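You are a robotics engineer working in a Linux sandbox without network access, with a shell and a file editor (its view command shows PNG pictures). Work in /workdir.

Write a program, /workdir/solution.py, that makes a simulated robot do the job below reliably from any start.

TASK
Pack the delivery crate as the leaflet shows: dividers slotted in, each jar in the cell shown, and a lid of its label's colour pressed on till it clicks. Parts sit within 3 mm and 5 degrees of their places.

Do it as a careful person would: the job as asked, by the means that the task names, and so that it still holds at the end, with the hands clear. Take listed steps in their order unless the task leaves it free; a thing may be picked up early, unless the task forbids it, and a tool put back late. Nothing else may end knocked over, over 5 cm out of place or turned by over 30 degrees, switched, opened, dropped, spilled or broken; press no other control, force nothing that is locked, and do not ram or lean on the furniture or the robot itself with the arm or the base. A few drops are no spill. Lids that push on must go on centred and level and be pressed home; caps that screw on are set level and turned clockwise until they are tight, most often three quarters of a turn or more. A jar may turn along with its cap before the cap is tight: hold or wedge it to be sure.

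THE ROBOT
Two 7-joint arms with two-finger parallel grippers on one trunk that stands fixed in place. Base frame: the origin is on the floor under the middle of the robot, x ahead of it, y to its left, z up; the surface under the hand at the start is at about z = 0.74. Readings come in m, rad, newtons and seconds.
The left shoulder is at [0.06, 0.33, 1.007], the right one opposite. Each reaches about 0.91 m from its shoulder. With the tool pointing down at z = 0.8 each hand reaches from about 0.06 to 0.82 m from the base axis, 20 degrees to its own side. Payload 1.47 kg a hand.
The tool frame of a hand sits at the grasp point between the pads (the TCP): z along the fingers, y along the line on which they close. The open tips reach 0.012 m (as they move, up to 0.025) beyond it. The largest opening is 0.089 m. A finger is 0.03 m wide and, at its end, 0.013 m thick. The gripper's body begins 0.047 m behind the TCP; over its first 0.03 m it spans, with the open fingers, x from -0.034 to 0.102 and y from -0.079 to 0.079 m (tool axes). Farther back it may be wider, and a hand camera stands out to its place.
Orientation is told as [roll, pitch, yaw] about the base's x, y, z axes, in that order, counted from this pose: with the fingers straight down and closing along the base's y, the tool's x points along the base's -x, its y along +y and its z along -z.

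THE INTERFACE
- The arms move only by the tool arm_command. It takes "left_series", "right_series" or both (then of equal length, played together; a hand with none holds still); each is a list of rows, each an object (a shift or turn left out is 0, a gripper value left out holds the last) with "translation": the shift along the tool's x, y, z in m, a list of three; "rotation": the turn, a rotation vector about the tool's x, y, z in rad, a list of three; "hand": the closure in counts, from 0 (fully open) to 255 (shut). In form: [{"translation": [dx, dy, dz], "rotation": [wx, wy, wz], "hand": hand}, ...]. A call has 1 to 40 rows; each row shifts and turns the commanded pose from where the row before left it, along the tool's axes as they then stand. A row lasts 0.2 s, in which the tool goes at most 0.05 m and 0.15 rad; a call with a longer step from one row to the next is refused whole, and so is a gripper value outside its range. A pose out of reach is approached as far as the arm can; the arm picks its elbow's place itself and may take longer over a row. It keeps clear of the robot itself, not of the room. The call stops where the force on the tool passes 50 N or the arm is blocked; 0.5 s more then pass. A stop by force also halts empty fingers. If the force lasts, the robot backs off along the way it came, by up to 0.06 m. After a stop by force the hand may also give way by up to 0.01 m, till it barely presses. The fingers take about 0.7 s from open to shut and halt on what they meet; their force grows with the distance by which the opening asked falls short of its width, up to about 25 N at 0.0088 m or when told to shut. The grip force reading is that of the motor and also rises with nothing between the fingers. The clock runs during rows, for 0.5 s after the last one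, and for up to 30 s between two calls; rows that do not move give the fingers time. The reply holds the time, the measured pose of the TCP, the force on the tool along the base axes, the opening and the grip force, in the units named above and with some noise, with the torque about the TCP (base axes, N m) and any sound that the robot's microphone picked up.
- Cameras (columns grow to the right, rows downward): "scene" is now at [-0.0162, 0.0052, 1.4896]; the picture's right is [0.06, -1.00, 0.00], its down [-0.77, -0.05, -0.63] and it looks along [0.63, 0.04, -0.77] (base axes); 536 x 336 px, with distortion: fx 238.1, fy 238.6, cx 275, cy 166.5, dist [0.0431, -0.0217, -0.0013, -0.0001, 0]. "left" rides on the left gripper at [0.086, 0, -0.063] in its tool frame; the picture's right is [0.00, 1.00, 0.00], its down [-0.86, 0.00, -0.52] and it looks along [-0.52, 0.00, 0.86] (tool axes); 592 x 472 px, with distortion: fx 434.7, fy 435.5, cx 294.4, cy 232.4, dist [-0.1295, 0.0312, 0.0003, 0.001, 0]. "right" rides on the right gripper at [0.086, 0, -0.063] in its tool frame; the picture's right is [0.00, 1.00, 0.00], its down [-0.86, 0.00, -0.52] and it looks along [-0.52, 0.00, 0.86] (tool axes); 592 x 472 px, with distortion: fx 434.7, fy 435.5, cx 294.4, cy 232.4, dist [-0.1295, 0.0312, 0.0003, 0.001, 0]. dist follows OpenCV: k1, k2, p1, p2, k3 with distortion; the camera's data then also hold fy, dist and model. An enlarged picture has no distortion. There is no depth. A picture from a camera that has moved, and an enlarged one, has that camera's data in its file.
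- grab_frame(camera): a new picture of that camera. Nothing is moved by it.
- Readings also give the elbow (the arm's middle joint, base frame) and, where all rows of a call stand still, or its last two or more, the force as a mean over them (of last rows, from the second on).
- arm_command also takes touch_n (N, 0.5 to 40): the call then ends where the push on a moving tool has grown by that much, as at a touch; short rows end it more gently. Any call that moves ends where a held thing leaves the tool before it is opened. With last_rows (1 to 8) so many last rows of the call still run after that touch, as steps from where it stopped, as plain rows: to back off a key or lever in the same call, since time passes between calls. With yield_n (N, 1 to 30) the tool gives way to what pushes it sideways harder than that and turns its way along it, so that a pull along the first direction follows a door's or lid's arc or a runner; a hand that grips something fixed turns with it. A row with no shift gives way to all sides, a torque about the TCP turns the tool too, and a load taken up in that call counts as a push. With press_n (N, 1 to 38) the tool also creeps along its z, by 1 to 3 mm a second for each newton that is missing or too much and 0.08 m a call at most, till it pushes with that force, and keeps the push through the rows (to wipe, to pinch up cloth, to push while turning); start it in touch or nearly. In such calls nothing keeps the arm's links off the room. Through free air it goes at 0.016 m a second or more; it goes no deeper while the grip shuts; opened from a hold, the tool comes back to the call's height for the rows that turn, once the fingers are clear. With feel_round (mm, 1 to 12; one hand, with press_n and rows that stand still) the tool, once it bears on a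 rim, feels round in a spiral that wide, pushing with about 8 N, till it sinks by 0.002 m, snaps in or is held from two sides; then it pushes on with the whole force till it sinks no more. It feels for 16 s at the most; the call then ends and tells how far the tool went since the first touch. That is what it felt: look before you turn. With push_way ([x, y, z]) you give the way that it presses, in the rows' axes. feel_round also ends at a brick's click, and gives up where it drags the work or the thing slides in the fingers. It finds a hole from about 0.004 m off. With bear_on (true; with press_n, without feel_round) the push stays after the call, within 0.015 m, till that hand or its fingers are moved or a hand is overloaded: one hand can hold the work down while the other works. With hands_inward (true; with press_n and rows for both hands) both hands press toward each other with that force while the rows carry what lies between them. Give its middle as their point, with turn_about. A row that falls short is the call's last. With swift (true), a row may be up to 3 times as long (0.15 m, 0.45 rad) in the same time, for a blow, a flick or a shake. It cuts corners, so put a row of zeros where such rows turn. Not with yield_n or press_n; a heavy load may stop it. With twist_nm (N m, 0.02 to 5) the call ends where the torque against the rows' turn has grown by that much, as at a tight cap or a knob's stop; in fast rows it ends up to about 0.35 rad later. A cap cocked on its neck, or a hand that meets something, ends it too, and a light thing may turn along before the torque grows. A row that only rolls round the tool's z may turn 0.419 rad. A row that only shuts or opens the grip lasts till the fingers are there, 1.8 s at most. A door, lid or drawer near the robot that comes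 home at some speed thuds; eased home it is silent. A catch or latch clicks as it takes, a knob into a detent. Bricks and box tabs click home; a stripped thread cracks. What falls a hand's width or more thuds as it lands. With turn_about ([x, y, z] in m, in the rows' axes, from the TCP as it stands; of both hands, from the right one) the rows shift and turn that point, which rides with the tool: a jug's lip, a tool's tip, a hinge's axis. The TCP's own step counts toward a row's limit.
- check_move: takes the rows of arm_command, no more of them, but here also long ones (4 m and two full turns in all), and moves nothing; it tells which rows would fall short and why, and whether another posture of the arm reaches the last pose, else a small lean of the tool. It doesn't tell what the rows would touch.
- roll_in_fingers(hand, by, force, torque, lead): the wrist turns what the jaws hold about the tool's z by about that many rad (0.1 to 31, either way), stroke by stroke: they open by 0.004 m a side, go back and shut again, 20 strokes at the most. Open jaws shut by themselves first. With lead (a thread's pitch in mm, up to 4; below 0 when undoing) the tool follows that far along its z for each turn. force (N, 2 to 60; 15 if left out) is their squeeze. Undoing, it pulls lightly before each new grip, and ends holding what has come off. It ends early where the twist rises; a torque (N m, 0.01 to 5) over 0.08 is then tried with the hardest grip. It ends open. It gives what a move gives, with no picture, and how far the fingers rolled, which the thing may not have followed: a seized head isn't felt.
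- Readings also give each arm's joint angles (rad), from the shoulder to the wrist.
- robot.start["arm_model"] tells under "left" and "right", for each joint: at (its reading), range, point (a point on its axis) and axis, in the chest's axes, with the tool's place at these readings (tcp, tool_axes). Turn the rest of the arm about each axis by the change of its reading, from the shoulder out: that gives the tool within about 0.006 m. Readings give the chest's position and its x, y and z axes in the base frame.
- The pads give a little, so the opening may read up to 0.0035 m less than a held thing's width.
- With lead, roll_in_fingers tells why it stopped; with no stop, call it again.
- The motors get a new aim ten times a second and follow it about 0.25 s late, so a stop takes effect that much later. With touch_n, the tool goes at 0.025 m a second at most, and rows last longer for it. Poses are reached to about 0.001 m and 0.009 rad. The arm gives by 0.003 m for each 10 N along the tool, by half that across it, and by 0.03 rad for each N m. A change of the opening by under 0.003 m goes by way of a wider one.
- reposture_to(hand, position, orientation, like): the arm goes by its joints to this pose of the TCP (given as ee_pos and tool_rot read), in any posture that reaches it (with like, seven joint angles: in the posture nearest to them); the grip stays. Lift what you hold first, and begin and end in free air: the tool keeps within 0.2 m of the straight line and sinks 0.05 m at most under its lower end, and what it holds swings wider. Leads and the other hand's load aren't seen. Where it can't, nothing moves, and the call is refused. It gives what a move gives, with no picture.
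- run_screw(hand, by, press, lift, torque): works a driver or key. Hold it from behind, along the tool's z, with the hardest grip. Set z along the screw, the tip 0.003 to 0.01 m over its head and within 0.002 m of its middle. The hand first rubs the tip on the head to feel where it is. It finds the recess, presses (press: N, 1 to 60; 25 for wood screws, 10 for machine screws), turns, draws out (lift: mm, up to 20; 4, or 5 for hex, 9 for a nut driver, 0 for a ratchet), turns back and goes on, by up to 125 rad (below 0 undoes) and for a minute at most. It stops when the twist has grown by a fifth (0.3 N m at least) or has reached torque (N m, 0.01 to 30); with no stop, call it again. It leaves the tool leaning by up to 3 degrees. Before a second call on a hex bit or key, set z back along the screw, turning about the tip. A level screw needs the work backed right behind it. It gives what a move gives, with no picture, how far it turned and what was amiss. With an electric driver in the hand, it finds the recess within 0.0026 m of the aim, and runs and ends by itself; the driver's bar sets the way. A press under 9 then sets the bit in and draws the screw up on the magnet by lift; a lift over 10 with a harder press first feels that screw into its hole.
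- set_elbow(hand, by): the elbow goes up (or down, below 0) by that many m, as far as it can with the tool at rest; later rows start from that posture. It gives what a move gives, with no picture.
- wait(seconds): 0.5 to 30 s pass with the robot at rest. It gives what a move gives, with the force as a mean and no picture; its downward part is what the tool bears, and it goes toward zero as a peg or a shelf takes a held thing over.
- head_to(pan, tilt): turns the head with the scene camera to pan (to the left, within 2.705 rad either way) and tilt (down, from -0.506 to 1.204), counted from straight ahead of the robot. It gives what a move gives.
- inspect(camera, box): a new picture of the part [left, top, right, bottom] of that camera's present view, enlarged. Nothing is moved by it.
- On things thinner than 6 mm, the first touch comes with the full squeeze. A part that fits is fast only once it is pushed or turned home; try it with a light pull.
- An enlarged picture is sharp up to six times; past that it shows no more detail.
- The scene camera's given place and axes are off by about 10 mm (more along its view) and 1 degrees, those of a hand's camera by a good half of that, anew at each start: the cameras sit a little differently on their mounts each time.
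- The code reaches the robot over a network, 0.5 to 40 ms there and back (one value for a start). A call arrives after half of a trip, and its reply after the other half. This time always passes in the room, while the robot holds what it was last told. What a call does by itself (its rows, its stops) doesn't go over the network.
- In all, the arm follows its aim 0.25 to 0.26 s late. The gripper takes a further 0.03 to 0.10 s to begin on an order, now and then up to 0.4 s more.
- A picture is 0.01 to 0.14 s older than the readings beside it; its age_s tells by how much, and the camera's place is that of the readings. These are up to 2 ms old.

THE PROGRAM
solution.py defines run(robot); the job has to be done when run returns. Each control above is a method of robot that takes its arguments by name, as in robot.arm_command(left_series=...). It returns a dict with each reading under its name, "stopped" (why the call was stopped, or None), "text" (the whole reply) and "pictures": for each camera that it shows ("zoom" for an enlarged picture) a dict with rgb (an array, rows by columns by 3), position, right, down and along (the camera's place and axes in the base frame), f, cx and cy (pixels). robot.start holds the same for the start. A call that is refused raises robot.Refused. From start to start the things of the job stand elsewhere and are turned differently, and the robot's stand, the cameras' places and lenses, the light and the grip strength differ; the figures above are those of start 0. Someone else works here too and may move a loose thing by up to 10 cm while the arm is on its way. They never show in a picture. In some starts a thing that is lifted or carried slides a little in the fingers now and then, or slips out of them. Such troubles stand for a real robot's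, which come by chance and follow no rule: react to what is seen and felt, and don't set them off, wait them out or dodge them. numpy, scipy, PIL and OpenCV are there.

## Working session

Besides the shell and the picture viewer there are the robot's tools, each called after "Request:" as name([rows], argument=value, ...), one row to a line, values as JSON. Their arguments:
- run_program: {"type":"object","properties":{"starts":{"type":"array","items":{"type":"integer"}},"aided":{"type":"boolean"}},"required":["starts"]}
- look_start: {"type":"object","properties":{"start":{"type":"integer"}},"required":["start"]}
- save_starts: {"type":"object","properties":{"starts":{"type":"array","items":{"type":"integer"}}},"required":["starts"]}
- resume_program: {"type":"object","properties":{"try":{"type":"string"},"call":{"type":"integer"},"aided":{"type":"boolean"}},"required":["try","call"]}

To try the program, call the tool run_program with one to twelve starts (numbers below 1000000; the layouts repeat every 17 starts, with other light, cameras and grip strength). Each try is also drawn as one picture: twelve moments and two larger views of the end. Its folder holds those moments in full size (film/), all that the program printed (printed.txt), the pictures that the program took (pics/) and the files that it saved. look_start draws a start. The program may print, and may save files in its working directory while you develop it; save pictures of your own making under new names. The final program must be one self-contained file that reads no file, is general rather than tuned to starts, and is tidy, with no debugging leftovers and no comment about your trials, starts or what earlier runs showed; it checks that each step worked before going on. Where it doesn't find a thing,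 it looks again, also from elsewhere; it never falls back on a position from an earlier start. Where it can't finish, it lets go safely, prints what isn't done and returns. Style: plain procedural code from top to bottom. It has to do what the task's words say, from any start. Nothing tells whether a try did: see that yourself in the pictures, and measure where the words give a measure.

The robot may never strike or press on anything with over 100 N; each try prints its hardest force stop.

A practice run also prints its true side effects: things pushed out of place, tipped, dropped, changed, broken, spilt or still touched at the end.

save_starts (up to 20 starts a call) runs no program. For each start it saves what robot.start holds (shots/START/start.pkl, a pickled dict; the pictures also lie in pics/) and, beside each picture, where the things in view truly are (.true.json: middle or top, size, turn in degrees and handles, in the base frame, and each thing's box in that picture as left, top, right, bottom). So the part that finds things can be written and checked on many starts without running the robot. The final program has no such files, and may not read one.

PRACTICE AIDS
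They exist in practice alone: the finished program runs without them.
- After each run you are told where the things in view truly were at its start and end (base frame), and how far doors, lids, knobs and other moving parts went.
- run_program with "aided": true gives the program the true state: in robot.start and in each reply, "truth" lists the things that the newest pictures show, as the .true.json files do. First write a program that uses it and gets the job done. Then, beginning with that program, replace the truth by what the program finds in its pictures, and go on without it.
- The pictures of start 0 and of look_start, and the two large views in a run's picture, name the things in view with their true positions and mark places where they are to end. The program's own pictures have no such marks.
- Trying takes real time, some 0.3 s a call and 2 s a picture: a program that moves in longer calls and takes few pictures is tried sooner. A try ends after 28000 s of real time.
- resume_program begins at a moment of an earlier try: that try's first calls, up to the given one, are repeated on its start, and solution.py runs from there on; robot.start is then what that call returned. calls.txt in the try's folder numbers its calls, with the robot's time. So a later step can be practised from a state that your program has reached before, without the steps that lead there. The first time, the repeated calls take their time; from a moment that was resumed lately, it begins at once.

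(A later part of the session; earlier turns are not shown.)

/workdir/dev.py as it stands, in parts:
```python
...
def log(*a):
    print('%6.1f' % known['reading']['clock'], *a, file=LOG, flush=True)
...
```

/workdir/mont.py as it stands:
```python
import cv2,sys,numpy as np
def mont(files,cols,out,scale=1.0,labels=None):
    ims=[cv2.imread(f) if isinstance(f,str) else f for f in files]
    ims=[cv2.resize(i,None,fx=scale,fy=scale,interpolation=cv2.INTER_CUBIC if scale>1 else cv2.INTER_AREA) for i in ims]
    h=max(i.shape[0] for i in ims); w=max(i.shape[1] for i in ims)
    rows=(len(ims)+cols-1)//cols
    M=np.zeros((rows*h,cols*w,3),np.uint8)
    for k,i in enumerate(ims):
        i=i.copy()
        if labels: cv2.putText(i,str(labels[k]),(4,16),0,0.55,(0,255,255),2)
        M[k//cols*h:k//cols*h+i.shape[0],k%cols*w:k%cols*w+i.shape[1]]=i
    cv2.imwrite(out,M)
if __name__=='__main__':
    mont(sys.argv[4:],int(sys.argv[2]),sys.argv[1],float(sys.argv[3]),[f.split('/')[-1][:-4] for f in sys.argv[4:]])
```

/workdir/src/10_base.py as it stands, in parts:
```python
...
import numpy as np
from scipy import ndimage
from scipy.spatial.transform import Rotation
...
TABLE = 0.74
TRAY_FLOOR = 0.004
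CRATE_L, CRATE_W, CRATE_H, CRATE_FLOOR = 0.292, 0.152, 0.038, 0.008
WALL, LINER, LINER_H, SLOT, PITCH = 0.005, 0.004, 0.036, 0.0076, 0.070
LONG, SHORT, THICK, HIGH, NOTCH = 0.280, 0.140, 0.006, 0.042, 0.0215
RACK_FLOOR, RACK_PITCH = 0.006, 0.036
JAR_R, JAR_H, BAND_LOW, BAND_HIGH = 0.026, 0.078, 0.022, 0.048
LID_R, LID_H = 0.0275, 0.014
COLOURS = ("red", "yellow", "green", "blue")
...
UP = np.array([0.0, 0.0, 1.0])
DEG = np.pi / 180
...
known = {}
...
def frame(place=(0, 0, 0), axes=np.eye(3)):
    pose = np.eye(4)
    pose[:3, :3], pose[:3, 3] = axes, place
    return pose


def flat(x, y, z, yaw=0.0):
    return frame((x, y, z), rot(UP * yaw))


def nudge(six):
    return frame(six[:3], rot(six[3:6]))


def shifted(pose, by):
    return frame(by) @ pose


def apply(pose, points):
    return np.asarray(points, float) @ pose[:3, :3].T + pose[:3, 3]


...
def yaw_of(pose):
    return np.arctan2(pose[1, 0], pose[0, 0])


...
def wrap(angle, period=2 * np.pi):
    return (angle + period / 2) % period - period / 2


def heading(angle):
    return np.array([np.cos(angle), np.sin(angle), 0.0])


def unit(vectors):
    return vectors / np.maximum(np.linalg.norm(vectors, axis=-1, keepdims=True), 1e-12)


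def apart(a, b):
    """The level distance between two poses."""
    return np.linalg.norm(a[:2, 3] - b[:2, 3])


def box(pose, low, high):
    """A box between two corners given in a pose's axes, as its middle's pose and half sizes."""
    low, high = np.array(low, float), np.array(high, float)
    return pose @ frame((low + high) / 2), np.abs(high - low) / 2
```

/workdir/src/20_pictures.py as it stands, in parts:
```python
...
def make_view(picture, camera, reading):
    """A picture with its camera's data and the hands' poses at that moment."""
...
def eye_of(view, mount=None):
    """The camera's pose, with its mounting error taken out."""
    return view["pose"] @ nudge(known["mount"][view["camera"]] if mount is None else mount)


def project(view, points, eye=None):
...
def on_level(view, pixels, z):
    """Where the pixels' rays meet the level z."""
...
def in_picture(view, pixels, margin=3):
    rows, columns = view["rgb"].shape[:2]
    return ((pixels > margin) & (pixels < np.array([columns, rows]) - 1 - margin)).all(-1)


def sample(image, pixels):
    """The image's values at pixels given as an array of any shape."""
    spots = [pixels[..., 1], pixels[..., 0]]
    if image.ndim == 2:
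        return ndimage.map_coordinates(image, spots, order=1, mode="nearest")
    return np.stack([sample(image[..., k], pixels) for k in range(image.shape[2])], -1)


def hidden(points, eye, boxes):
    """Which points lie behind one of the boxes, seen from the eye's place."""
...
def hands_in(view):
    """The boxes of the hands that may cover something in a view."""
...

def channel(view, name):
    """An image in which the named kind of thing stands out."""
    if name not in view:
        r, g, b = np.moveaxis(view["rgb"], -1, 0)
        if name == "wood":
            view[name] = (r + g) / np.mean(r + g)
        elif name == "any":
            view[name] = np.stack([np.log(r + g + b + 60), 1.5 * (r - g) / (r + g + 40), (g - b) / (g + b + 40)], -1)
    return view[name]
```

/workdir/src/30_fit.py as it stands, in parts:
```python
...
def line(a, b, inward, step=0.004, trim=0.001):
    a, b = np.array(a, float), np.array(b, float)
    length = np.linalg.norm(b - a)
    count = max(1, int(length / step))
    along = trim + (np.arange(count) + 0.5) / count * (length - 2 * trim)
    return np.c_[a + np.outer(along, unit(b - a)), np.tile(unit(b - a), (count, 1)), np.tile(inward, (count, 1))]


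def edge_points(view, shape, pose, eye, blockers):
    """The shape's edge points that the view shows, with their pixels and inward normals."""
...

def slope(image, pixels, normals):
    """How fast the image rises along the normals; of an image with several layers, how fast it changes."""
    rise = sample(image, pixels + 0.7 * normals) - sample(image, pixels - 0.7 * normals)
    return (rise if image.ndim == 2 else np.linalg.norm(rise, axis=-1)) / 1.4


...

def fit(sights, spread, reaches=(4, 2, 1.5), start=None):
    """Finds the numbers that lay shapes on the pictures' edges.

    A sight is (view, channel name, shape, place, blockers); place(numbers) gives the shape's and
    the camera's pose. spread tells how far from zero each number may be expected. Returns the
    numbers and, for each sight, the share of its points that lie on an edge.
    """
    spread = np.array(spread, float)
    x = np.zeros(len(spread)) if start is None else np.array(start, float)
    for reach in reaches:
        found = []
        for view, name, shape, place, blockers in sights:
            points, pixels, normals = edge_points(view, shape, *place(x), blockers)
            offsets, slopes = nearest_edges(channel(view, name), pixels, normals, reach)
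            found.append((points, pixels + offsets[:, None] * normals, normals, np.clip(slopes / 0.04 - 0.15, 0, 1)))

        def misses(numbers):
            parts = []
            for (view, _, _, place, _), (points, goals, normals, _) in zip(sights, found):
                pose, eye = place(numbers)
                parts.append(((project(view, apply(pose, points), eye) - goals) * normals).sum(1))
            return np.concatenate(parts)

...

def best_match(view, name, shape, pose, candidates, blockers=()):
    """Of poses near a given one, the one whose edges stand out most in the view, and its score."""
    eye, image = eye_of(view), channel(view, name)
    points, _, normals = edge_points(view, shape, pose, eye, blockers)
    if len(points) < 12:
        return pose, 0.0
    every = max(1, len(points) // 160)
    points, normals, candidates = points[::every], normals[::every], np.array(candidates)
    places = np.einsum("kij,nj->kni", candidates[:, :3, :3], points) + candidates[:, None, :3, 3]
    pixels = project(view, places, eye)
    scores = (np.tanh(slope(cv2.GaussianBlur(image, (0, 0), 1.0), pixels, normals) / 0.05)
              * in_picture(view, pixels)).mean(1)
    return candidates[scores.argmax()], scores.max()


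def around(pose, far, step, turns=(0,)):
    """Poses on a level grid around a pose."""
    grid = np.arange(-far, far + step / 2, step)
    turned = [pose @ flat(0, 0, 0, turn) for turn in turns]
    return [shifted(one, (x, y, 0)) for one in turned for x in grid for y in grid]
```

```bash
cd /workdir; cat > t4.py <<'E'
import re,glob,pickle,numpy as np
P=[];R=[]
for f in glob.glob('runs/00[56]*/shots.pkl'):
    for s in pickle.load(open(f,'rb')):
        r=s['r'] if isinstance(s,dict) else s[2]
        if r['clock']>1:
            for h in('left','right'): P.append((f,h,*r[h+'_ee_pos'])); R.append((f,h,*r[h+'_tool_rot']))
for l in open('runs/006_start0/log.txt'):
    m=re.findall(r'\[([^\]]*)\]',l)
    if re.match(r'\s*[\d.]+ (0|1|rz) ',l): P.append(('runs/006_start0/shots.pkl','left',*eval(m[0]))); R.append(('runs/006_start0/shots.pkl','left',*eval(m[1])))
def per(A,lo,hi):
    groups={}
    for a in A: groups.setdefault(a[:2],set()).add(a[2:])
    ps=np.linspace(lo,hi,20000)
    for k in range(3):
        for mode in('all','grp'):
            G=[np.array(list(set().union(*groups.values())))] if mode=='all' else [np.array(list(g)) for g in groups.values()]
            G=[np.unique(np.round(g[:,k]/(lo/2)),return_index=True)[1].tolist() and g[np.unique(np.round(g[:,k]/(lo/2)),return_index=True)[1],k] for g in G]
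            sc=sum(np.abs(np.exp(2j*np.pi*g[None,:]/ps[:,None]).sum(1)) for g in G)/sum(len(g) for g in G)
            i=np.argsort(-sc)[:1]; print(k,mode,ps[i],sc[i],np.median(sc),sum(len(g) for g in G))
per(P,0.0008,0.0016); per(R,0.005,0.012)
print(sorted(set(r[2:] for r in R if abs(r[2])<0.02 and abs(r[3])<0.02))[:200:3])
E
python3 t4.py; for s in 0 2; do d=runs/006_start$s/pics; ls $d/*zoom.png; done | xargs python3 mont.py tmp/a.png 4 0.9
```

```text
0 all [0.00101697] [0.31642112] 0.08651250816219444 75
0 grp [0.00101729] [0.49723292] 0.288760591426629 94
1 all [0.00091577] [0.29034853] 0.08162331643099241 88
1 grp [0.00102857] [0.44343984] 0.28066873193978814 98
2 all [0.00087788] [0.2540388] 0.08990245885548404 55
2 grp [0.0011633] [0.44287331] 0.3129382420250292 82
0 all [0.00727651] [0.27319785] 0.1585004627987484 8
0 grp [0.00598705] [0.31069891] 0.24517305337643966 46
1 all [0.00676794] [0.44829157] 0.15713566153687442 11
1 grp [0.00861848] [0.43643198] 0.3242115684554813 44
2 all [0.01050123] [0.31249153] 0.096279578259623 31
2 grp [0.00619286] [0.4277267] 0.3226378024554525 68
[(-0.007, -0.004, 1.572), (-0.005, 0.0, -3.14), (-0.005, 0.005, 1.571), (-0.004, 0.0, -1.567), (-0.003, 0.0, -1.573), (-0.002, -0.004, 1.571), (-0.002, 0.0, -1.571), (-0.002, 0.002, -3.142), (-0.002, 0.004, 1.555), (-0.001, -0.005, -3.138), (0.0, -0.004, 1.569), (0.0, -0.002, 0.0), (0.0, 0.0, 0.0), (0.0, 0.002, 1.571), (0.002, -0.004, 1.569), (0.002, -0.002, -1.573), (0.002, -0.002, 3.14), (0.002, 0.0, -1.571), (0.002, 0.0, 1.573), (0.002, 0.002, 0.0), (0.002, 0.003, -3.136), (0.003, -0.005, -3.14), (0.003, 0.002, 3.14), (0.004, -0.004, -1.574), (0.005, -0.005, -3.14), (0.006, 0.002, 1.567), (0.007, -0.001, -3.14)]
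```

View /workdir/tmp/a.png

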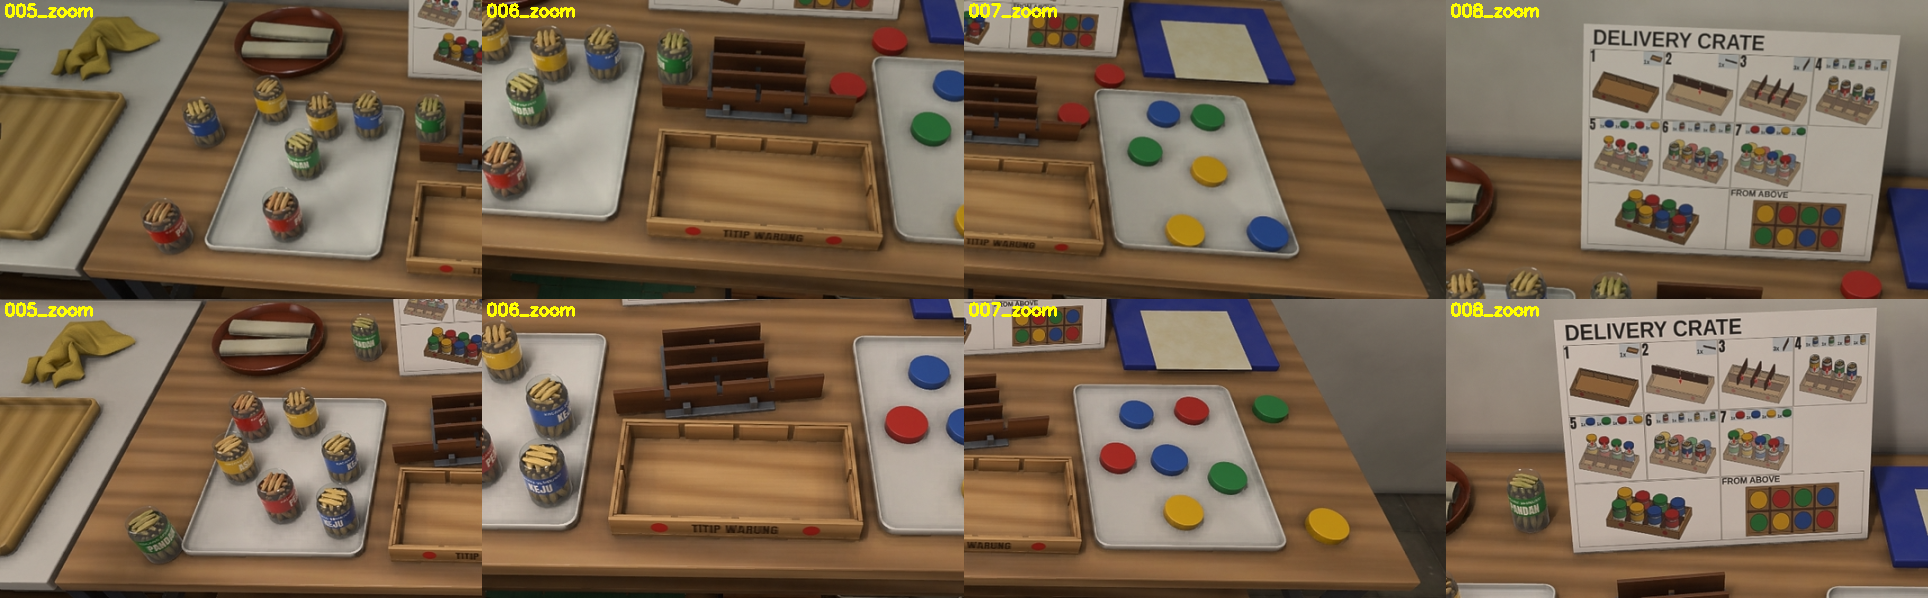

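```bash
cd /workdir; cat > t5.py <<'E'
import glob,pickle,time,json
for f in sorted(glob.glob('src/[123]0*.py')): exec(open(f).read())
from mont import mont
np.set_printoptions(precision=2,suppress=True,linewidth=200)
known['mount']={c:np.zeros(6) for c in('left','right','scene')}
# colours across starts
out={}
for i in range(17):
    d=pickle.load(open(f'shots/{i}/start.pkl','rb'))
    for cam in('left','right','scene'):
        v=make_view(d['pictures'][cam],cam,d); rgb=d['pictures'][cam]['rgb']
        hsv=cv2.cvtColor(rgb.astype(np.float32)/255,cv2.COLOR_RGB2HSV); hsv[...,0]=wrap(hsv[...,0]-100,360)+100
        for t in json.load(open(f'shots/{i}/pics/000_{cam}.true.json'))['things']:
            c=np.array(t['centre']); e=eye_of(v)[:3,3]; w=unit((e-c)*[1,1,0])
            if cam=='scene' and 'crate' not in t['name']: continue
            if 'lid' in t['name']: p=c+UP*0.007
            elif 'jar' in t['name']:
                if unit(e-c)[2]>0.88: continue
                p=c+w*0.026-UP*0.004
            elif 'long' in t['name']: p=c+[0,0.03,0]
            elif 'crate' in t['name']: p=c-UP*0.011
            else: continue
            px=project(v,p)
            if not in_picture(v,px,10) or hidden(p[None],e,hands_in(v))[0]: continue
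            x,y=px.astype(int); a=hsv[y-4:y+5,x-4:x+5].reshape(-1,3)
            if 'label' in t['name']: a=a[np.argsort(-a[:,1]*a[:,2]**.5)[:20]]
            out.setdefault(t['name'],[]).append(np.median(a,0))
for k,a in out.items(): print(k,len(a),*np.percentile(a,[0,10,50,90,100],axis=0).T)
sh={v['name']:v for v in pickle.load(open('runs/005_start0/shots.pkl','rb'))}
known['mount']['right']=pickle.load(open('tmp/c_right.pkl','rb'))
V={n:make_view(v,v['cam'],v['r']) for n,v in sh.items()}
def ortho(v,o,a,b,na,nb,st=10):
    X=np.array(o)+np.arange(na)[None,:,None]*np.array(a)+np.arange(nb)[:,None,None]*np.array(b)
    im=(np.sqrt(sample(v['rgb'],project(v,X)))*255).astype(np.uint8)[...,::-1].copy()
    for k in range(0,na,st): im[:8+8*(k%(5*st)==0),k]=255
    for k in range(0,nb,st): im[k,:8+8*(k%(5*st)==0)]=255
    return im
o=[]
o.append(ortho(V['c3'],[0.486+0.035,0.28-0.026,0.834],[-2e-4,0,0],[0,0,-2e-4],350,480,5))
o.append(ortho(V['d3'],[0.714-0.026*.7-0.025,0.077-0.026*.7+0.025,0.830],[2e-4*.707,-2e-4*.707,0],[0,0,-2e-4],350,480,5))
o.append(ortho(V['l1'],[0.471+0.035,-0.337+0.035,0.758],[0,-2e-4,0],[-2e-4,0,0],350,480,5))
o.append(ortho(V['d3'],[0.643-0.009,0.03,0.79],[0,-2e-4,0],[0,0,-2e-4],350,480,5))
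o.append(ortho(V['d0'],[0.79,-0.05,0.746],[0,-4e-4,0],[-4e-4,0,0],350,480,25))
mont(o,5,'tmp/a.png')
E
python3 t5.py
```

```text
yellow label jar 25 [36.36 39.14 41.34 45.12 46.74] [0.35 0.43 0.73 0.93 1.  ] [0.49 0.57 0.65 0.75 0.83]
green label jar 30 [ 44.    49.5  112.87 122.96 129.57] [0.23 0.29 0.36 0.52 0.64] [0.25 0.34 0.39 0.51 0.56]
blue label jar 21 [ 41.15  42.   221.84 223.96 226.67] [0.26 0.36 0.49 0.66 0.69] [0.32 0.42 0.46 0.64 0.68]
red label jar 24 [ 4.29  4.88  8.5  18.87 32.35] [0.33 0.43 0.57 0.71 0.85] [0.32 0.36 0.47 0.65 0.85]
delivery crate 44 [30.   30.93 32.7  34.44 36.92] [0.46 0.49 0.52 0.56 0.58] [0.41 0.55 0.7  0.83 1.  ]
long divider 26 [22.76 23.05 24.   24.85 26.25] [0.36 0.56 0.71 0.75 0.78] [0.15 0.18 0.28 0.36 0.41]
yellow jar lid 14 [41.71 42.19 43.74 44.78 46.97] [0.75 0.81 0.86 0.88 0.88] [0.57 0.67 0.77 0.85 0.94]
red jar lid 17 [2.73 3.17 3.78 4.72 5.  ] [0.75 0.75 0.77 0.79 0.8 ] [0.38 0.58 0.64 0.72 0.89]
green jar lid 15 [ 36.   126.82 130.54 132.09 132.97] [0.19 0.55 0.59 0.62 0.62] [0.21 0.39 0.47 0.52 0.67]
```

View /workdir/tmp/a.png

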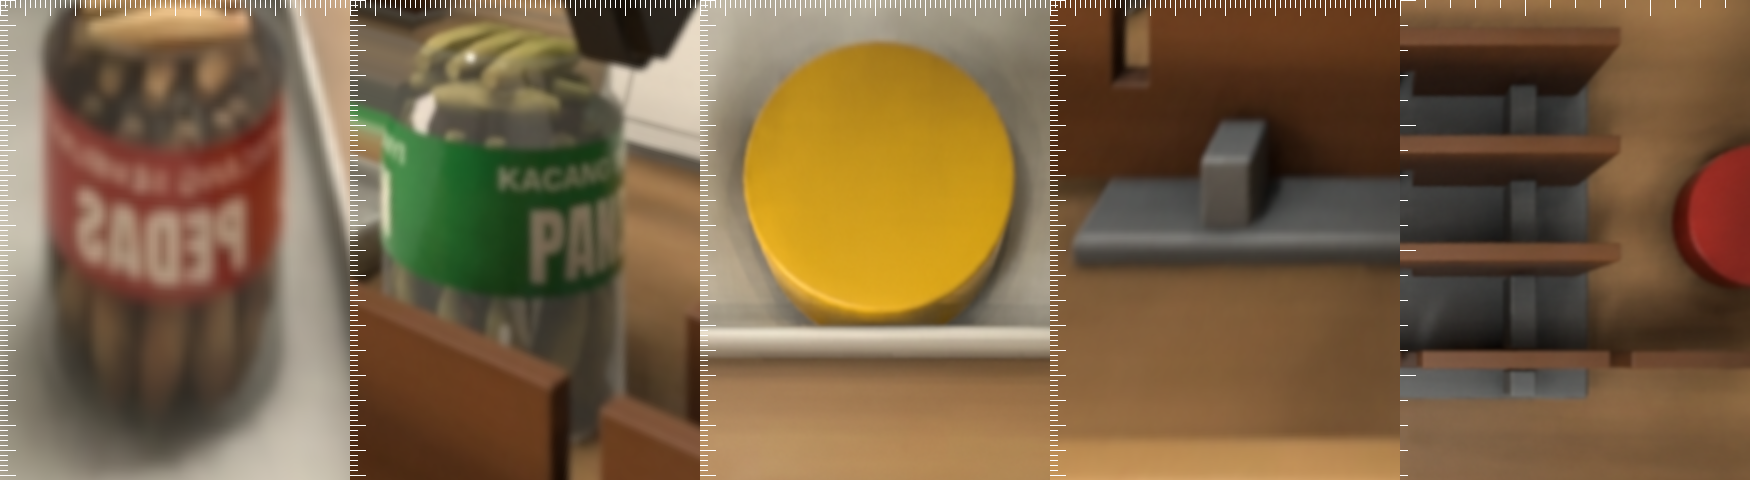

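```bash
cd /workdir; python3 - <<'E'
s=open('src/10_base.py').read()
s=s.replace("0.026, 0.078, 0.022, 0.048","0.026, 0.078, 0.0305, 0.0605")
open('src/10_base.py','w').write(s)
s=open('src/20_pictures.py').read()
s=s[:s.index('def channel(')]+'''def channel(view, name):
    """An image in which the named kind of thing stands out. Its brightness is linear where edges must be exact."""
    if name not in view:
        light = view["rgb"].sum(-1) + 0.01
        r, g, b = np.moveaxis(np.sqrt(view["rgb"]), -1, 0)
        if name == "light":
            image = cv2.GaussianBlur(light, (0, 0), 3)
        elif name == "wood":
            image = 0.5 * light
        elif name == "any":
            image = view["rgb"] * np.array([0.8, 1.0, 1.4], np.float32)
        elif name == "board":
            image = np.clip(np.minimum(r - g - 1.1 * (g - b), 3.5 * (g - b) - (r - g)) / (r + g + b + 0.08) * 14, 0, 1)
        else:
            excess = {"red": r - g - 2.2 * np.abs(g - b), "yellow": g - 1.8 * b - 2 * np.maximum(g - r, r - 1.55 * g).clip(0),
                      "green": g - np.maximum(r, b), "blue": b - np.maximum(r, g)}[name]
            image = np.tanh(np.maximum(excess / (r + g + b + 0.1) - 0.015, 0) * 7)
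        view[name] = image
    return view[name]


'''
open('src/20_pictures.py','w').write(s)
s=open('src/30_fit.py').read()
a=s.index('def slope(');b=s.index('def fit(')
s=s[:a]+'''def rise(image, pixels, normals, gap):
    """How much the image rises along the normals; of an image with several layers, how much it changes."""
    change = sample(image, pixels + gap * normals) - sample(image, pixels - gap * normals)
    return change if image.ndim == 2 else np.linalg.norm(change, axis=-1)


def full_rise(view, name, pixels):
    """The rise that makes a clear edge at these pixels."""
    return 0.15 * sample(channel(view, "light"), pixels) if name in ("wood", "any") else np.full(pixels.shape[:-1], 0.2)


def nearest_edges(view, name, pixels, normals, reach):
    """For each point, the offset along its normal to the best edge within reach, and how clear that edge is."""
    offsets = np.arange(-reach - 1, reach + 1.01, 0.5)
    spots = pixels[:, None] + offsets[:, None] * normals[:, None]
    across = normals[:, None, ::-1] * [1, -1]
    profile = sum(rise(channel(view, name), spots + k * across, normals[:, None], 0.7) for k in (-1, 0, 1)) / 3
    peak = (profile[:, 1:-1] >= profile[:, :-2]) & (profile[:, 1:-1] > profile[:, 2:])
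    merit = np.where(peak, profile[:, 1:-1], 0) * np.exp(-0.5 * (offsets[1:-1] / (0.7 * reach)) ** 2)
    best, rows = merit.argmax(1) + 1, np.arange(len(pixels))
    a, b, c = profile[rows, best - 1], profile[rows, best], profile[rows, best + 1]
    fine = np.clip(0.5 * (a - c) / np.minimum(a - 2 * b + c, -1e-9), -0.5, 0.5)
    clear = np.clip(3 * b / full_rise(view, name, pixels) - 0.2, 0, 1)
    return offsets[best] + 0.5 * fine, np.where(merit.max(1) > 0, clear, 0)


'''+s[b:]
s=s.replace('''            offsets, slopes = nearest_edges(channel(view, name), pixels, normals, reach)
            found.append((points, pixels + offsets[:, None] * normals, normals, np.clip(slopes / 0.04 - 0.15, 0, 1)))''','''            offsets, clear = nearest_edges(view, name, pixels, normals, reach)
            found.append((points, pixels + offsets[:, None] * normals, normals, clear))''')
a=s.index('def best_match(');b=s.index('def around(')
s=s[:a]+'''def best_match(view, name, shape, pose, candidates, blockers=(), gap=1.5):
    """Of poses near a given one, the one whose edges stand out most in the view, and its score."""
    eye = eye_of(view)
    points, _, normals = edge_points(view, shape, pose, eye, blockers)
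    if len(points) < 12:
        return pose, 0.0
    every = len(points) // 120 + 1
    points, normals, candidates = points[::every], normals[::every], np.array(candidates)
    pixels = project(view, np.einsum("kij,nj->kni", candidates[:, :3, :3], points) + candidates[:, None, :3, 3], eye)
    clear = np.tanh(rise(channel(view, name), pixels, normals, gap) / full_rise(view, name, pixels) / 1.5)
    scores = (clear * in_picture(view, pixels)).mean(1)
    return candidates[scores.argmax()], scores.max()


'''+s[b:]
s+='''def refit(views, name, shape, pose, spread, blockers=(), reaches=(4, 2, 1.5)):
    """A standing thing's pose, fitted in its own axes to the views, and each view's share of edge points."""
    eyes = [eye_of(view) for view in views]
    x, shares = fit([(view, name, shape, lambda x, eye=eye: (pose @ nudge(x), eye), blockers)
                     for view, eye in zip(views, eyes)], spread, reaches)
    return pose @ nudge(x), shares


'''
open('src/30_fit.py','w').write(s)
E
cat > src/35_shapes.py <<'E'
# ---------------------------------------------------------------- the parts' shapes

def crate_boxes(pose, shrink=0.0):
    """The four walls with their liners."""
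    a, b, boxes = CRATE_L / 2 - shrink, CRATE_W / 2 - shrink, []
    deep, top = WALL + LINER - 2 * shrink, (LINER_H - shrink if shrink else CRATE_H)
    for s in (-1, 1):
        boxes += [box(pose, (-a, s * b, 0), (a, s * (b - deep), top)), box(pose, (s * a, -b, 0), (s * (a - deep), b, top))]
    return boxes


def crate_shape(eye):
    """The rim's outer edge, the liners' inner edge and the sides of the slots."""
    bevel = 0.00025
    a, b, rim = CRATE_L / 2 - bevel, CRATE_W / 2 - bevel, CRATE_H - bevel
    c, d = CRATE_L / 2 - WALL - LINER + bevel, CRATE_W / 2 - WALL - LINER + bevel
    top, gap, low = LINER_H - bevel, SLOT / 2 + bevel, CRATE_FLOOR + 0.006
    edges = []
    for s in (-1, 1):
        edges += [line((-a, s * b, rim), (a, s * b, rim), (0, -s, 0)), line((s * a, -b, rim), (s * a, b, rim), (-s, 0, 0), 0.003)]
        edges += [line((k * PITCH + gap, s * d, top), ((k + 1) * PITCH - gap, s * d, top), (0, s, 0)) for k in range(-2, 2)]
        for t in (-1, 1):
            edges.append(line((s * c, t * gap, top), (s * c, t * d, top), (s, 0, 0), 0.003))
            if s * eye[0] < c - 0.03:
                edges.append(line((s * c, t * gap, low), (s * c, t * gap, top), (0, t, 0), 0.003))
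            if s * eye[1] < d - 0.03:
                edges += [line((k * PITCH + t * gap, s * d, low), (k * PITCH + t * gap, s * d, top), (t, 0, 0), 0.003)
                          for k in (-1, 0, 1)]
    edges = np.vstack(edges)
    return edges[~hidden(edges[:, :3], eye, crate_boxes(np.eye(4), 0.0006))]


def divider_pieces(length):
    """A divider as rectangles (x from, x to, z from, z to): the long one is notched from above, a short one from below."""
    notches, (low, high) = ((-PITCH, 0, PITCH), (0, HIGH - NOTCH)) if length == LONG else ((0,), (NOTCH, HIGH))
    cuts = [-length / 2] + [x + s * SLOT / 2 for x in notches for s in (-1, 1)] + [length / 2]
    return [(a, b, low, high) if k % 2 else (a, b, 0, HIGH) for k, (a, b) in enumerate(zip(cuts, cuts[1:]))]


def divider_boxes(length, pose, shrink=0.0):
    return [box(pose, (a + shrink, -THICK / 2 + shrink, low + shrink), (b - shrink, THICK / 2 - shrink, high - shrink))
            for a, b, low, high in divider_pieces(length)]


def divider_shape(length):
    pieces, bevel = divider_pieces(length), 0.0001
    side, edges = THICK / 2 - bevel, []
    for k, (a, b, low, high) in enumerate(pieces):
        for s in (-1, 1):
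            edges += [line((a, s * side, z), (b, s * side, z), (0, -s, way), 0.003)
                      for z, way in ((low + bevel, 1), (high - bevel, -1))]
        if k % 2 == 0:
            for x, way, near in ((a + bevel, 1, k - 1), (b - bevel, -1, k + 1)):
                bottom, top = (0, HIGH) if near in (-1, len(pieces)) else (HIGH - NOTCH, HIGH) if length == LONG else (0, NOTCH)
                edges += [line((x, s * side, bottom), (x, s * side, top), (way, -s, 0), 0.002) for s in (-1, 1)]
                edges += [line((x, -side, z), (x, side, z), (way, 0, up), 0.0011)
                          for z, up in ((bevel, 1), (HIGH - bevel, -1)) if bottom <= z <= top]
    edges, solid = np.vstack(edges), divider_boxes(length, np.eye(4), 0.0003)
    return lambda eye: edges[~hidden(edges[:, :3], eye, solid)]


DIVIDER_SHAPE = {LONG: divider_shape(LONG), SHORT: divider_shape(SHORT)}


def arc(radius, z, start, stop, inward_r, inward_z, count):
    angles = np.linspace(start, stop, count)
    out = np.stack([np.cos(angles), np.sin(angles), 0 * angles], 1)
    return np.c_[radius * out + z * UP, np.cross(UP, out), inward_r * out + inward_z * UP]


def flanks(radius, low, high, facing, half):
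    return [line(radius * heading(facing + s * half) + low * UP, radius * heading(facing + s * half) + high * UP,
                 -heading(facing + s * half), 0.002) for s in (-1, 1)]


def lid_shape(eye):
    """The outline of a lid, from whichever side."""
    facing, half = np.arctan2(eye[1], eye[0]), np.arccos(min(1, LID_R / max(np.hypot(eye[0], eye[1]), 1e-6)))
    bevel, way = 0.0004, 1 if eye[2] > LID_H / 2 else -1
    near, far = (LID_H / 2 + s * way * (LID_H / 2 - bevel) for s in (1, -1))
    edges = [arc(LID_R - bevel, near, facing + half, facing + 2 * np.pi - half, -1, -way, int(70 - 22 * half))]
    if half > 0.3:
        edges += [arc(LID_R - bevel, far, facing - half, facing + half, -1, way, int(22 * half))]
    return np.vstack(edges + (flanks(LID_R, 0.001, LID_H - 0.001, facing, half) if half > 1.0 else []))


def band_shape(eye):
    """The outline of a jar's label."""
    facing, half = np.arctan2(eye[1], eye[0]), np.arccos(min(0.9, JAR_R / max(np.hypot(eye[0], eye[1]), 1e-6)))
    return np.vstack([arc(JAR_R, z, facing - 0.9 * half, facing + 0.9 * half, 0, way, 26)
                      for z, way in ((BAND_LOW, 1), (BAND_HIGH, -1))] + flanks(JAR_R, BAND_LOW, BAND_HIGH, facing, half))


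ROUND = {"jar": {"shape": band_shape, "radius": JAR_R, "high": JAR_H, "seen": (BAND_LOW + BAND_HIGH) / 2},
         "lid": {"shape": lid_shape, "radius": LID_R, "high": LID_H, "seen": LID_H / 2}}


def round_boxes(kind, pose, shrink=0.0):
    """A jar or lid as boxes that together come close to its round outline."""
    radius, high = ROUND[kind]["radius"] - shrink, ROUND[kind]["high"]
    return [box(pose @ flat(0, 0, 0, k * np.pi / 4), (-radius, -0.414 * radius, 0), (radius, 0.414 * radius, high))
            for k in range(4)]


E
cat > src/40_find.py <<'E'
# ---------------------------------------------------------------- finding things

def find_crate(view):
    """The crate's pose up to half a turn, from its bright rim, and the share of its edges that fit."""
    cell, xs, ys = 0.002, np.arange(0.2, 0.95, 0.002), np.arange(-0.5, 0.5, 0.002)
    pixels = project(view, np.stack(np.meshgrid(xs, ys, [TABLE + CRATE_H]), -1)[:, :, 0])
    warm = sample(view["rgb"][..., 0] - view["rgb"][..., 2], pixels).clip(0)
    ridge = np.tanh(4 * (warm / (cv2.GaussianBlur(warm, (0, 0), 4) + 0.3 * warm.mean()) - 0.8)) * in_picture(view, pixels)
    ridge -= cv2.GaussianBlur(ridge, (0, 0), 5)
    u, v = np.meshgrid(*[np.arange(-85, 86) * cell] * 2)
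    best = (-np.inf, None)
    for yaw in np.arange(-180, 0, 2) * DEG:
        depth = np.minimum(CRATE_L / 2 - np.abs(u * np.cos(yaw) + v * np.sin(yaw)),
                           CRATE_W / 2 - np.abs(v * np.cos(yaw) - u * np.sin(yaw)))
        score = cv2.filter2D(ridge, -1, ((depth > 0) & (depth < 0.007)).astype(np.float32), borderType=cv2.BORDER_CONSTANT)
        row, column = np.unravel_index(score.argmax(), score.shape)
        if score.max() > best[0]:
            best = (score.max(), flat(xs[column], ys[row], TABLE, yaw))
    pose, _ = best_match(view, "wood", crate_shape, best[1], around(best[1], 0.006, 0.0015, np.arange(-2, 2.1, 1) * DEG))
    pose, shares = refit([view], "wood", crate_shape, pose, [0.01, 0.01, 0.01, 0.02, 0.02, 0.03])
    return flat(pose[0, 3], pose[1, 3], TABLE, yaw_of(pose)), shares[0]


def calibrate(views, crate):
    """Fits the crate's pose and the cameras' mounting errors together; returns the pose and each view's share."""
    cameras = sorted({view["camera"] for view in views})
    spread = [0.02, 0.02, 0.0005, 0.05]
    for camera in cameras:
        spread += [0.008] * 3 + [0.012] * 3 if camera == "scene" else [0.005] * 3 + [0.008] * 3

    def placed(view):
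        at = 4 + 6 * cameras.index(view["camera"])
        return lambda x: (shifted(crate, x[:3]) @ flat(0, 0, 0, x[3]), eye_of(view, x[at:at + 6]))

    # Each view is first matched by itself; the common start is what agrees best with them all.
    marks = np.array([(x * CRATE_L / 2, y * CRATE_W / 2, CRATE_H) for x in (-1, 0, 1) for y in (-1, 1)])
    goals = []
    for view in views:
        pose = crate
        for far, step, turns, gap in ((0.04, 0.003, (-3, -1.5, 0, 1.5, 3), 2.5), (0.004, 0.001, (-0.7, 0, 0.7), 1.2)):
            pose, _ = best_match(view, "wood", crate_shape, pose, around(pose, far, step, np.array(turns) * DEG), gap=gap)
        pose, shares = refit([view], "wood", crate_shape, pose, [0.01, 0.01, 0.008, 0.015, 0.015, 0.02], reaches=(5, 4, 2, 1.5))
        if shares[0] > 0.6:
            goals.append((view, project(view, apply(pose, marks))))

    def misses(x):
        parts = [(project(view, apply(placed(view)(x)[0], marks), placed(view)(x)[1]) - goal).ravel() for view, goal in goals]
        return np.concatenate(parts + [0.5 * x / spread])

    start = optimize.least_squares(misses, np.zeros(len(spread)), x_scale=spread, loss="soft_l1").x
    x, shares = fit([(view, "wood", crate_shape, placed(view), ()) for view in views], spread, (3, 2, 1.5), start)
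    for k, camera in enumerate(cameras):
        known["mount"][camera] = x[4 + 6 * k:10 + 6 * k]
    return placed(views[0])(x)[0], shares


def dots_on_front(views, crate):
    """How red the two dots are on the crate's side at -y, in the view that shows them best."""
    spots = apply(crate, [(s * 0.086 + x, -CRATE_W / 2, 0.019) for s in (-1, 1) for x in (-0.004, 0, 0.004)])
    best = 0.0
    for view in views:
        pixels, eye = project(view, spots), eye_of(view)[:3, 3]
        seen = in_picture(view, pixels) & ~hidden(spots, eye, hands_in(view))
        if seen.any() and unit(eye - crate[:3, 3] + CRATE_W / 2 * crate[:3, 1]) @ crate[:3, 1] < -0.1:
            best = max(best, sample(channel(view, "red"), pixels[seen]).mean())
    return best


def rack_places(rack):
    """The dividers' lengths and poses in the rack, from the long one's pose."""
    return [(SHORT if k else LONG, rack @ frame((0, k * RACK_PITCH, 0))) for k in range(4)]


def rack_shape(eye):
    places, edges = rack_places(np.eye(4)), []
    for length, pose in places:
        part = DIVIDER_SHAPE[length](eye - pose[:3, 3])
        part[:, :3] += pose[:3, 3]
        others = [one for size, at in places if at is not pose for one in divider_boxes(size, at)]
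        edges.append(part[(part[:, 2] > 0.016) & ~hidden(part[:, :3], eye, others)])
    return np.vstack(edges)


def find_rack(view):
    """The long divider's pose in the full rack and the share of the dividers' edges that fit."""
    cell, xs, ys = 0.003, np.arange(0.3, 1.0, 0.003), np.arange(-0.5, 0.5, 0.003)
    pixels = project(view, np.stack(np.meshgrid(xs, ys, [TABLE + RACK_FLOOR + HIGH - 0.01]), -1)[:, :, 0])
    board = sample(channel(view, "board"), pixels) * in_picture(view, pixels)
    u, v = np.meshgrid(*[np.arange(-55, 56) * cell] * 2)
    best = (-np.inf, None)
    for yaw in np.arange(-135, -44, 3) * DEG:
        x, y = np.abs(u * np.cos(yaw) + v * np.sin(yaw)), v * np.cos(yaw) - u * np.sin(yaw)
        depth = np.maximum(np.minimum(LONG / 2 - x, np.minimum(y + 0.02, 0.012 - y)),
                           np.minimum(SHORT / 2 - x, np.minimum(y, 3 * RACK_PITCH + 0.012 - y)))
        score = cv2.filter2D(board, -1, (depth > 0) - 0.7 * ((depth <= 0) & (depth > -0.012)), borderType=cv2.BORDER_CONSTANT)
        row, column = np.unravel_index(score.argmax(), score.shape)
        if score.max() > best[0]:
            best = (score.max(), flat(xs[column], ys[row], TABLE + RACK_FLOOR, yaw))
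    pose, _ = best_match(view, "any", rack_shape, best[1], around(best[1], 0.012, 0.0015, np.arange(-3, 3.1, 1) * DEG), gap=1.0)
    pose, shares = refit([view], "any", rack_shape, pose, [0.005, 0.005, 0.001, 0.003, 0.003, 0.02], reaches=(2, 1.5, 1.5))
    return pose, shares[0]


def match_round(view, kind, colour, pose, far, blockers=()):
    """A standing jar or lid within so far of a pose: its pose and how well its outline stands out."""
    shape = ROUND[kind]["shape"]
    pixel = np.linalg.norm(pose[:3, 3] - view["pose"][:3, 3]) / view["focal"][0]
    pose, _ = best_match(view, colour, shape, pose, around(pose, far, 0.003), blockers, max(2, 0.002 / pixel))
    pose, _ = refit([view], colour, shape, pose, [0.005, 0.005, 0.002, 1e-4, 1e-4, 1e-4], blockers,
                    (max(4, 0.003 / pixel), 3, 2))
    return best_match(view, colour, shape, pose, [pose], blockers, 2.0)


def find_round(view, kind, colour, blockers=()):
    """The standing jars or lids of a colour that a view shows, as (score, pose), the clearest first."""
    scale = view["focal"][0] / np.linalg.norm(on_level(view, [np.array(view["rgb"].shape[1::-1]) / 2], TABLE)[0] - view["pose"][:3, 3])
    smooth = cv2.GaussianBlur(channel(view, colour), (0, 0), 0.009 * scale)
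    rows, columns = np.nonzero((smooth == ndimage.maximum_filter(smooth, int(0.03 * scale))) & (smooth > 0.08))
    found = []
    for k in np.argsort(-smooth[rows, columns])[:14]:
        place = on_level(view, [(columns[k], rows[k])], TABLE + ROUND[kind]["seen"])[0]
        if kind == "jar":
            place += 0.7 * JAR_R * unit((place - view["pose"][:3, 3]) * [1, 1, 0])
        if 0.25 < place[0] < 1.1 and abs(place[1]) < 0.85:
            pose, score = match_round(view, kind, colour, flat(place[0], place[1], TABLE + TRAY_FLOOR / 2), 0.021, blockers)
            found.append((score, pose))
    return distinct(found)


def distinct(found):
    """Of finds that overlap, only the clearest."""
    kept = []
    for entry in sorted(found, key=lambda entry: -entry[0]):
        if all(apart(entry[1], other[1]) > 0.04 for other in kept):
            kept.append(entry)
    return kept


def find_plan(view):
    """The colours of the leaflet's eight discs, back row first and from the left, with their pixels; or None."""
    discs = []
    for colour in COLOURS:
        mask = cv2.morphologyEx((channel(view, colour) > 0.35).astype(np.uint8), cv2.MORPH_OPEN, np.ones((3, 3)))
        _, _, stats, middles = cv2.connectedComponentsWithStats(mask)
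        discs += [(area, colour, middle) for (_, _, wide, high, area), middle in zip(stats[1:], middles[1:])
                  if area > 30 and 0.6 < area / (wide * high) < 0.92 and 0.6 < wide / high < 1.7]
    discs = sorted(discs, key=lambda disc: -disc[0])[:24]
    middles, areas = np.array([disc[2] for disc in discs]), np.array([disc[0] for disc in discs])
    lattice = np.array([(column, row) for row in range(2) for column in range(4)], float)
    for a, b, c in itertools.permutations(range(len(discs)), 3):
        along, down = (middles[b] - middles[a]) / 3, middles[c] - middles[a]
        pitch = np.linalg.norm(along)
        if along[0] < 0.8 * pitch or down[1] < 0.5 * pitch or np.linalg.norm(down) > 1.3 * pitch:
            continue
        gaps = np.linalg.norm((middles[a] + lattice @ [along, down])[:, None] - middles, axis=2)
        chosen = gaps.argmin(1)
        if gaps.min(1).max() < 0.2 * pitch and areas[chosen].min() > max(0.6 * areas[chosen].max(), 0.25 * pitch ** 2):
            return [discs[k][1] for k in chosen], middles[chosen]
    return None


E
sed -i 's/from scipy import ndimage/from scipy import ndimage, optimize/' src/10_base.py
cat > lo.py <<'E'
import glob,pickle,time,json,sys,os
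for f in sorted(glob.glob('/workdir/src/*.py')): exec(compile(open(f).read(),f,'exec'))
from mont import mont
np.set_printoptions(precision=2,suppress=True,linewidth=200)
def reset(): known['mount']={c:np.zeros(6) for c in('left','right','scene')}
reset()
def load(run):
    V=[]
    for k,s in enumerate(pickle.load(open(f'/workdir/runs/{run}/shots.pkl','rb'))):
        v=make_view(*s[:3]); v['tag']=s[3]; v['raw']=s[0]['rgb']; v['n']=k; v['reading']=s[2]; V.append(v)
    return V
def truth(start): return json.load(open(f'/workdir/shots/{start%17}/pics/000_scene.true.json'))['things']
def bgr(v): return v['raw'][...,::-1].copy()
def draw(im,v,shape,pose,col=(255,0,255),bl=()):
    for p in edge_points(v,shape,pose,eye_of(v),bl)[1]:
        x,y=np.round(p).astype(int); im[y,x]=col
    return im
E
cat > t6.py <<'E'
from lo import *
ims=[]
for run in sys.argv[1:]:
    st=int(run.split('start')[1]); T=truth(st); reset(); V=load(run); tag=lambda t:[v for v in V if v['tag']==t]
    t=time.time(); crate,q=find_crate(tag('zc')[0]); print(run,'crate',(crate[:2,3]-T[0]['centre'][:2])*1e3,yaw_of(crate)/DEG,T[0]['yaw'],q,time.time()-t)
    t=time.time(); crate,q=calibrate(tag('cal')+tag('zc'),crate); print('  cal',(crate[:3,3]-T[0]['centre'][:2]+[0]).ravel()*1e3 if 0 else (crate[:3,3]-(T[0]['centre'][:2]+[0.74]))*1e3,round(yaw_of(crate)/DEG,2),np.array(q),round(time.time()-t,1),*[known['mount'][c]*1e3 for c in known['mount']])
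    print('  dots',dots_on_front(tag('cal')+tag('zc'),crate),dots_on_front(tag('cal')+tag('zc'),crate@flat(0,0,0,np.pi)))
    t=time.time(); rack,q=find_rack(tag('zc')[0]); print('  rack',(rack[:2,3]-T[1]['centre'][:2])*1e3,round(yaw_of(rack)/DEG,1),T[1]['yaw'],q,round(time.time()-t,1))
    p=find_plan(tag('zf')[0]); print('  plan',p and p[0])
    for kind,tg in(('jar','zl'),('lid','zr')):
        v=tag(tg)[0]; im=bgr(v); t=time.time()
        for c in COLOURS:
            F=find_round(v,kind,c); tr=[x['centre'][:2] for x in T if x['name'].startswith(c) and ('lid' in x['name'])==(kind=='lid')]
            print('  ',kind,c,[(round(float(s),2),round(float(min([np.linalg.norm(p[:2,3]-x) for x in tr]+[1])*1e3))) for s,p in F[:4]])
            for s,p in F[:2]: draw(im,v,ROUND[kind]['shape'],p)
        ims.append(im)
    print('  t',time.time()-t)
mont(ims,4,'tmp/a.png',0.9)
E
python3 t6.py 006_start0 006_start2 006_start13 006_start14
```

```text
006_start0 crate [-11.97  13.29] -90.74972842502584 -90.0 0.8262548262548263 3.396852731704712
  cal [ 0.02  0.09 -0.91] -90.43 [0.98 0.98 0.91 0.97 0.92 0.99 0.96 0.95 0.97] 4.9 [-1.37  3.37  0.15 -1.18 -6.56  5.32] [ -2.93   0.43  -2.62 -11.     1.2   11.53] [  0.9   -1.13 -14.73  14.43   9.39  -7.87]
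  dots 0.97673196 0.0
  rack [ 0.17 -1.66] -90.5 -90.0 0.970886075949367 0.8
  plan ['yellow', 'red', 'green', 'blue', 'green', 'yellow', 'blue', 'red']
   jar red [(0.57, 509), (0.55, 4), (0.54, 5), (0.34, 537)]
   jar yellow [(0.56, 6), (0.47, 4), (0.31, 417), (0.31, 334)]
   jar green [(0.53, 4), (0.49, 3), (0.44, 242), (0.27, 209)]
   jar blue [(0.52, 5), (0.5, 3), (0.48, 272), (0.31, 404)]
   lid red [(1.0, 134), (0.78, 3), (0.63, 299), (0.28, 262)]
   lid yellow [(0.98, 135), (0.81, 2), (0.3, 534), (0.27, 460)]
   lid green [(0.99, 154), (0.99, 3), (0.82, 469), (0.25, 355)]
   lid blue [(0.99, 1000), (0.99, 1000), (0.56, 1000), (0.52, 1000)]
  t 0.7248218059539795
006_start2 crate [-13.18  -4.49] -90.81336039656728 -91.0 0.9845559845559846 3.3091726303100586
  cal [-0.67 -0.59 -1.09] -90.81 [0.98 0.98 0.97 0.98 0.9  0.98 0.94 0.96 0.98] 3.8 [ 4.4   1.89  1.15 -5.4  -0.15  5.89] [ 8.65  4.51 -2.86 -2.38 -9.33  3.34] [-1.4  -0.87  9.95  7.31 -2.45  1.82]
  dots 0.98878074 0.0
  rack [-0.57 -0.47] -83.3 -83.0 0.9835234474017744 0.8
  plan ['yellow', 'red', 'green', 'blue', 'green', 'yellow', 'blue', 'red']
   jar red [(0.68, 2), (0.6, 2), (0.53, 439), (0.42, 319)]
   jar yellow [(0.4, 5), (0.37, 3), (0.3, 332), (0.3, 485)]
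   jar green [(0.44, 4), (0.4, 2), (0.26, 118), (0.23, 175)]
   jar blue [(0.45, 3), (0.42, 386), (0.33, 2)]
   lid red [(1.0, 2), (1.0, 179), (0.31, 365), (0.28, 313)]
   lid yellow [(0.99, 205), (0.98, 2), (0.3, 514), (0.25, 435)]
   lid green [(0.99, 3), (0.99, 190), (0.26, 405), (0.23, 435)]
   lid blue [(0.99, 1000), (0.99, 1000), (0.57, 1000), (0.53, 1000)]
  t 0.659494161605835
006_start13 crate [-4.26  5.82] -88.03749930402194 -88.0 0.9806949806949807 3.022387742996216
  cal [-0.65 -0.62 -0.38] -87.99 [0.56 0.58 0.43 0.51 0.88 0.99 0.97 0.97 0.98] 3.9 [  1.36   4.02   3.12 -10.72  -7.59 -14.78] [ 4.11 -1.49 -2.44 -3.   -3.11 -3.28] [ 5.37  8.92  4.14 11.86  0.69 -1.04]
  dots 0.97534394 0.0
  rack [-0.17 -1.46] -99.7 -99.0 0.9936628643852978 0.9
  plan ['yellow', 'red', 'green', 'blue', 'green', 'yellow', 'blue', 'red']
   jar red [(0.5, 2), (0.5, 3), (0.28, 448), (0.23, 454)]
   jar yellow [(0.58, 3), (0.53, 3), (0.35, 430), (0.31, 295)]
   jar green [(0.57, 3), (0.56, 2), (0.28, 246), (0.24, 274)]
   jar blue [(0.45, 2), (0.44, 3), (0.33, 415)]
   lid red [(1.0, 1), (1.0, 226), (0.52, 346), (0.26, 149)]
   lid yellow [(0.99, 3), (0.88, 131), (0.39, 409), (0.28, 470)]
   lid green [(0.99, 3), (0.88, 283), (0.25, 303), (0.23, 282)]
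   lid blue [(0.98, 1000), (0.83, 1000), (0.53, 1000), (0.48, 1000)]
  t 0.7174043655395508
006_start14 crate [ 11.36 -11.81] -90.74693186806077 89.0 0.9575289575289575 3.4255709648132324
  cal [ 0.34 -0.32 -0.46] -90.66 [0.85 0.96 0.97 0.96 0.94 0.98 0.83 0.96 0.96] 3.7 [-4.59  1.28 -5.04  3.8  -1.92 -4.8 ] [ 1.34  3.31 -2.11  1.16  9.17 -8.19] [  1.65   0.    -0.82 -12.9  -14.17  11.61]
  dots 0.0 0.700103
  rack [-0.08 -0.39] -85.3 -85.0 0.9848101265822785 0.8
  plan ['yellow', 'red', 'green', 'blue', 'green', 'yellow', 'blue', 'red']
   jar red [(0.62, 516), (0.58, 3), (0.5, 500), (0.49, 2)]
   jar yellow [(0.5, 2), (0.32, 531), (0.28, 184), (0.1, 15)]
   jar green [(0.5, 2), (0.5, 3), (0.28, 244), (0.23, 278)]
   jar blue [(0.6, 2), (0.51, 3), (0.38, 327), (0.15, 368)]
   lid red [(1.0, 136), (1.0, 4), (0.99, 365), (0.8, 306)]
   lid yellow [(1.0, 269), (0.95, 4), (0.8, 534), (0.26, 453)]
   lid green [(0.96, 6), (0.9, 180), (0.24, 463), (0.0, 450)]
   lid blue [(0.99, 1000), (0.99, 1000), (0.56, 1000), (0.49, 1000)]
  t 0.8058021068572998
```

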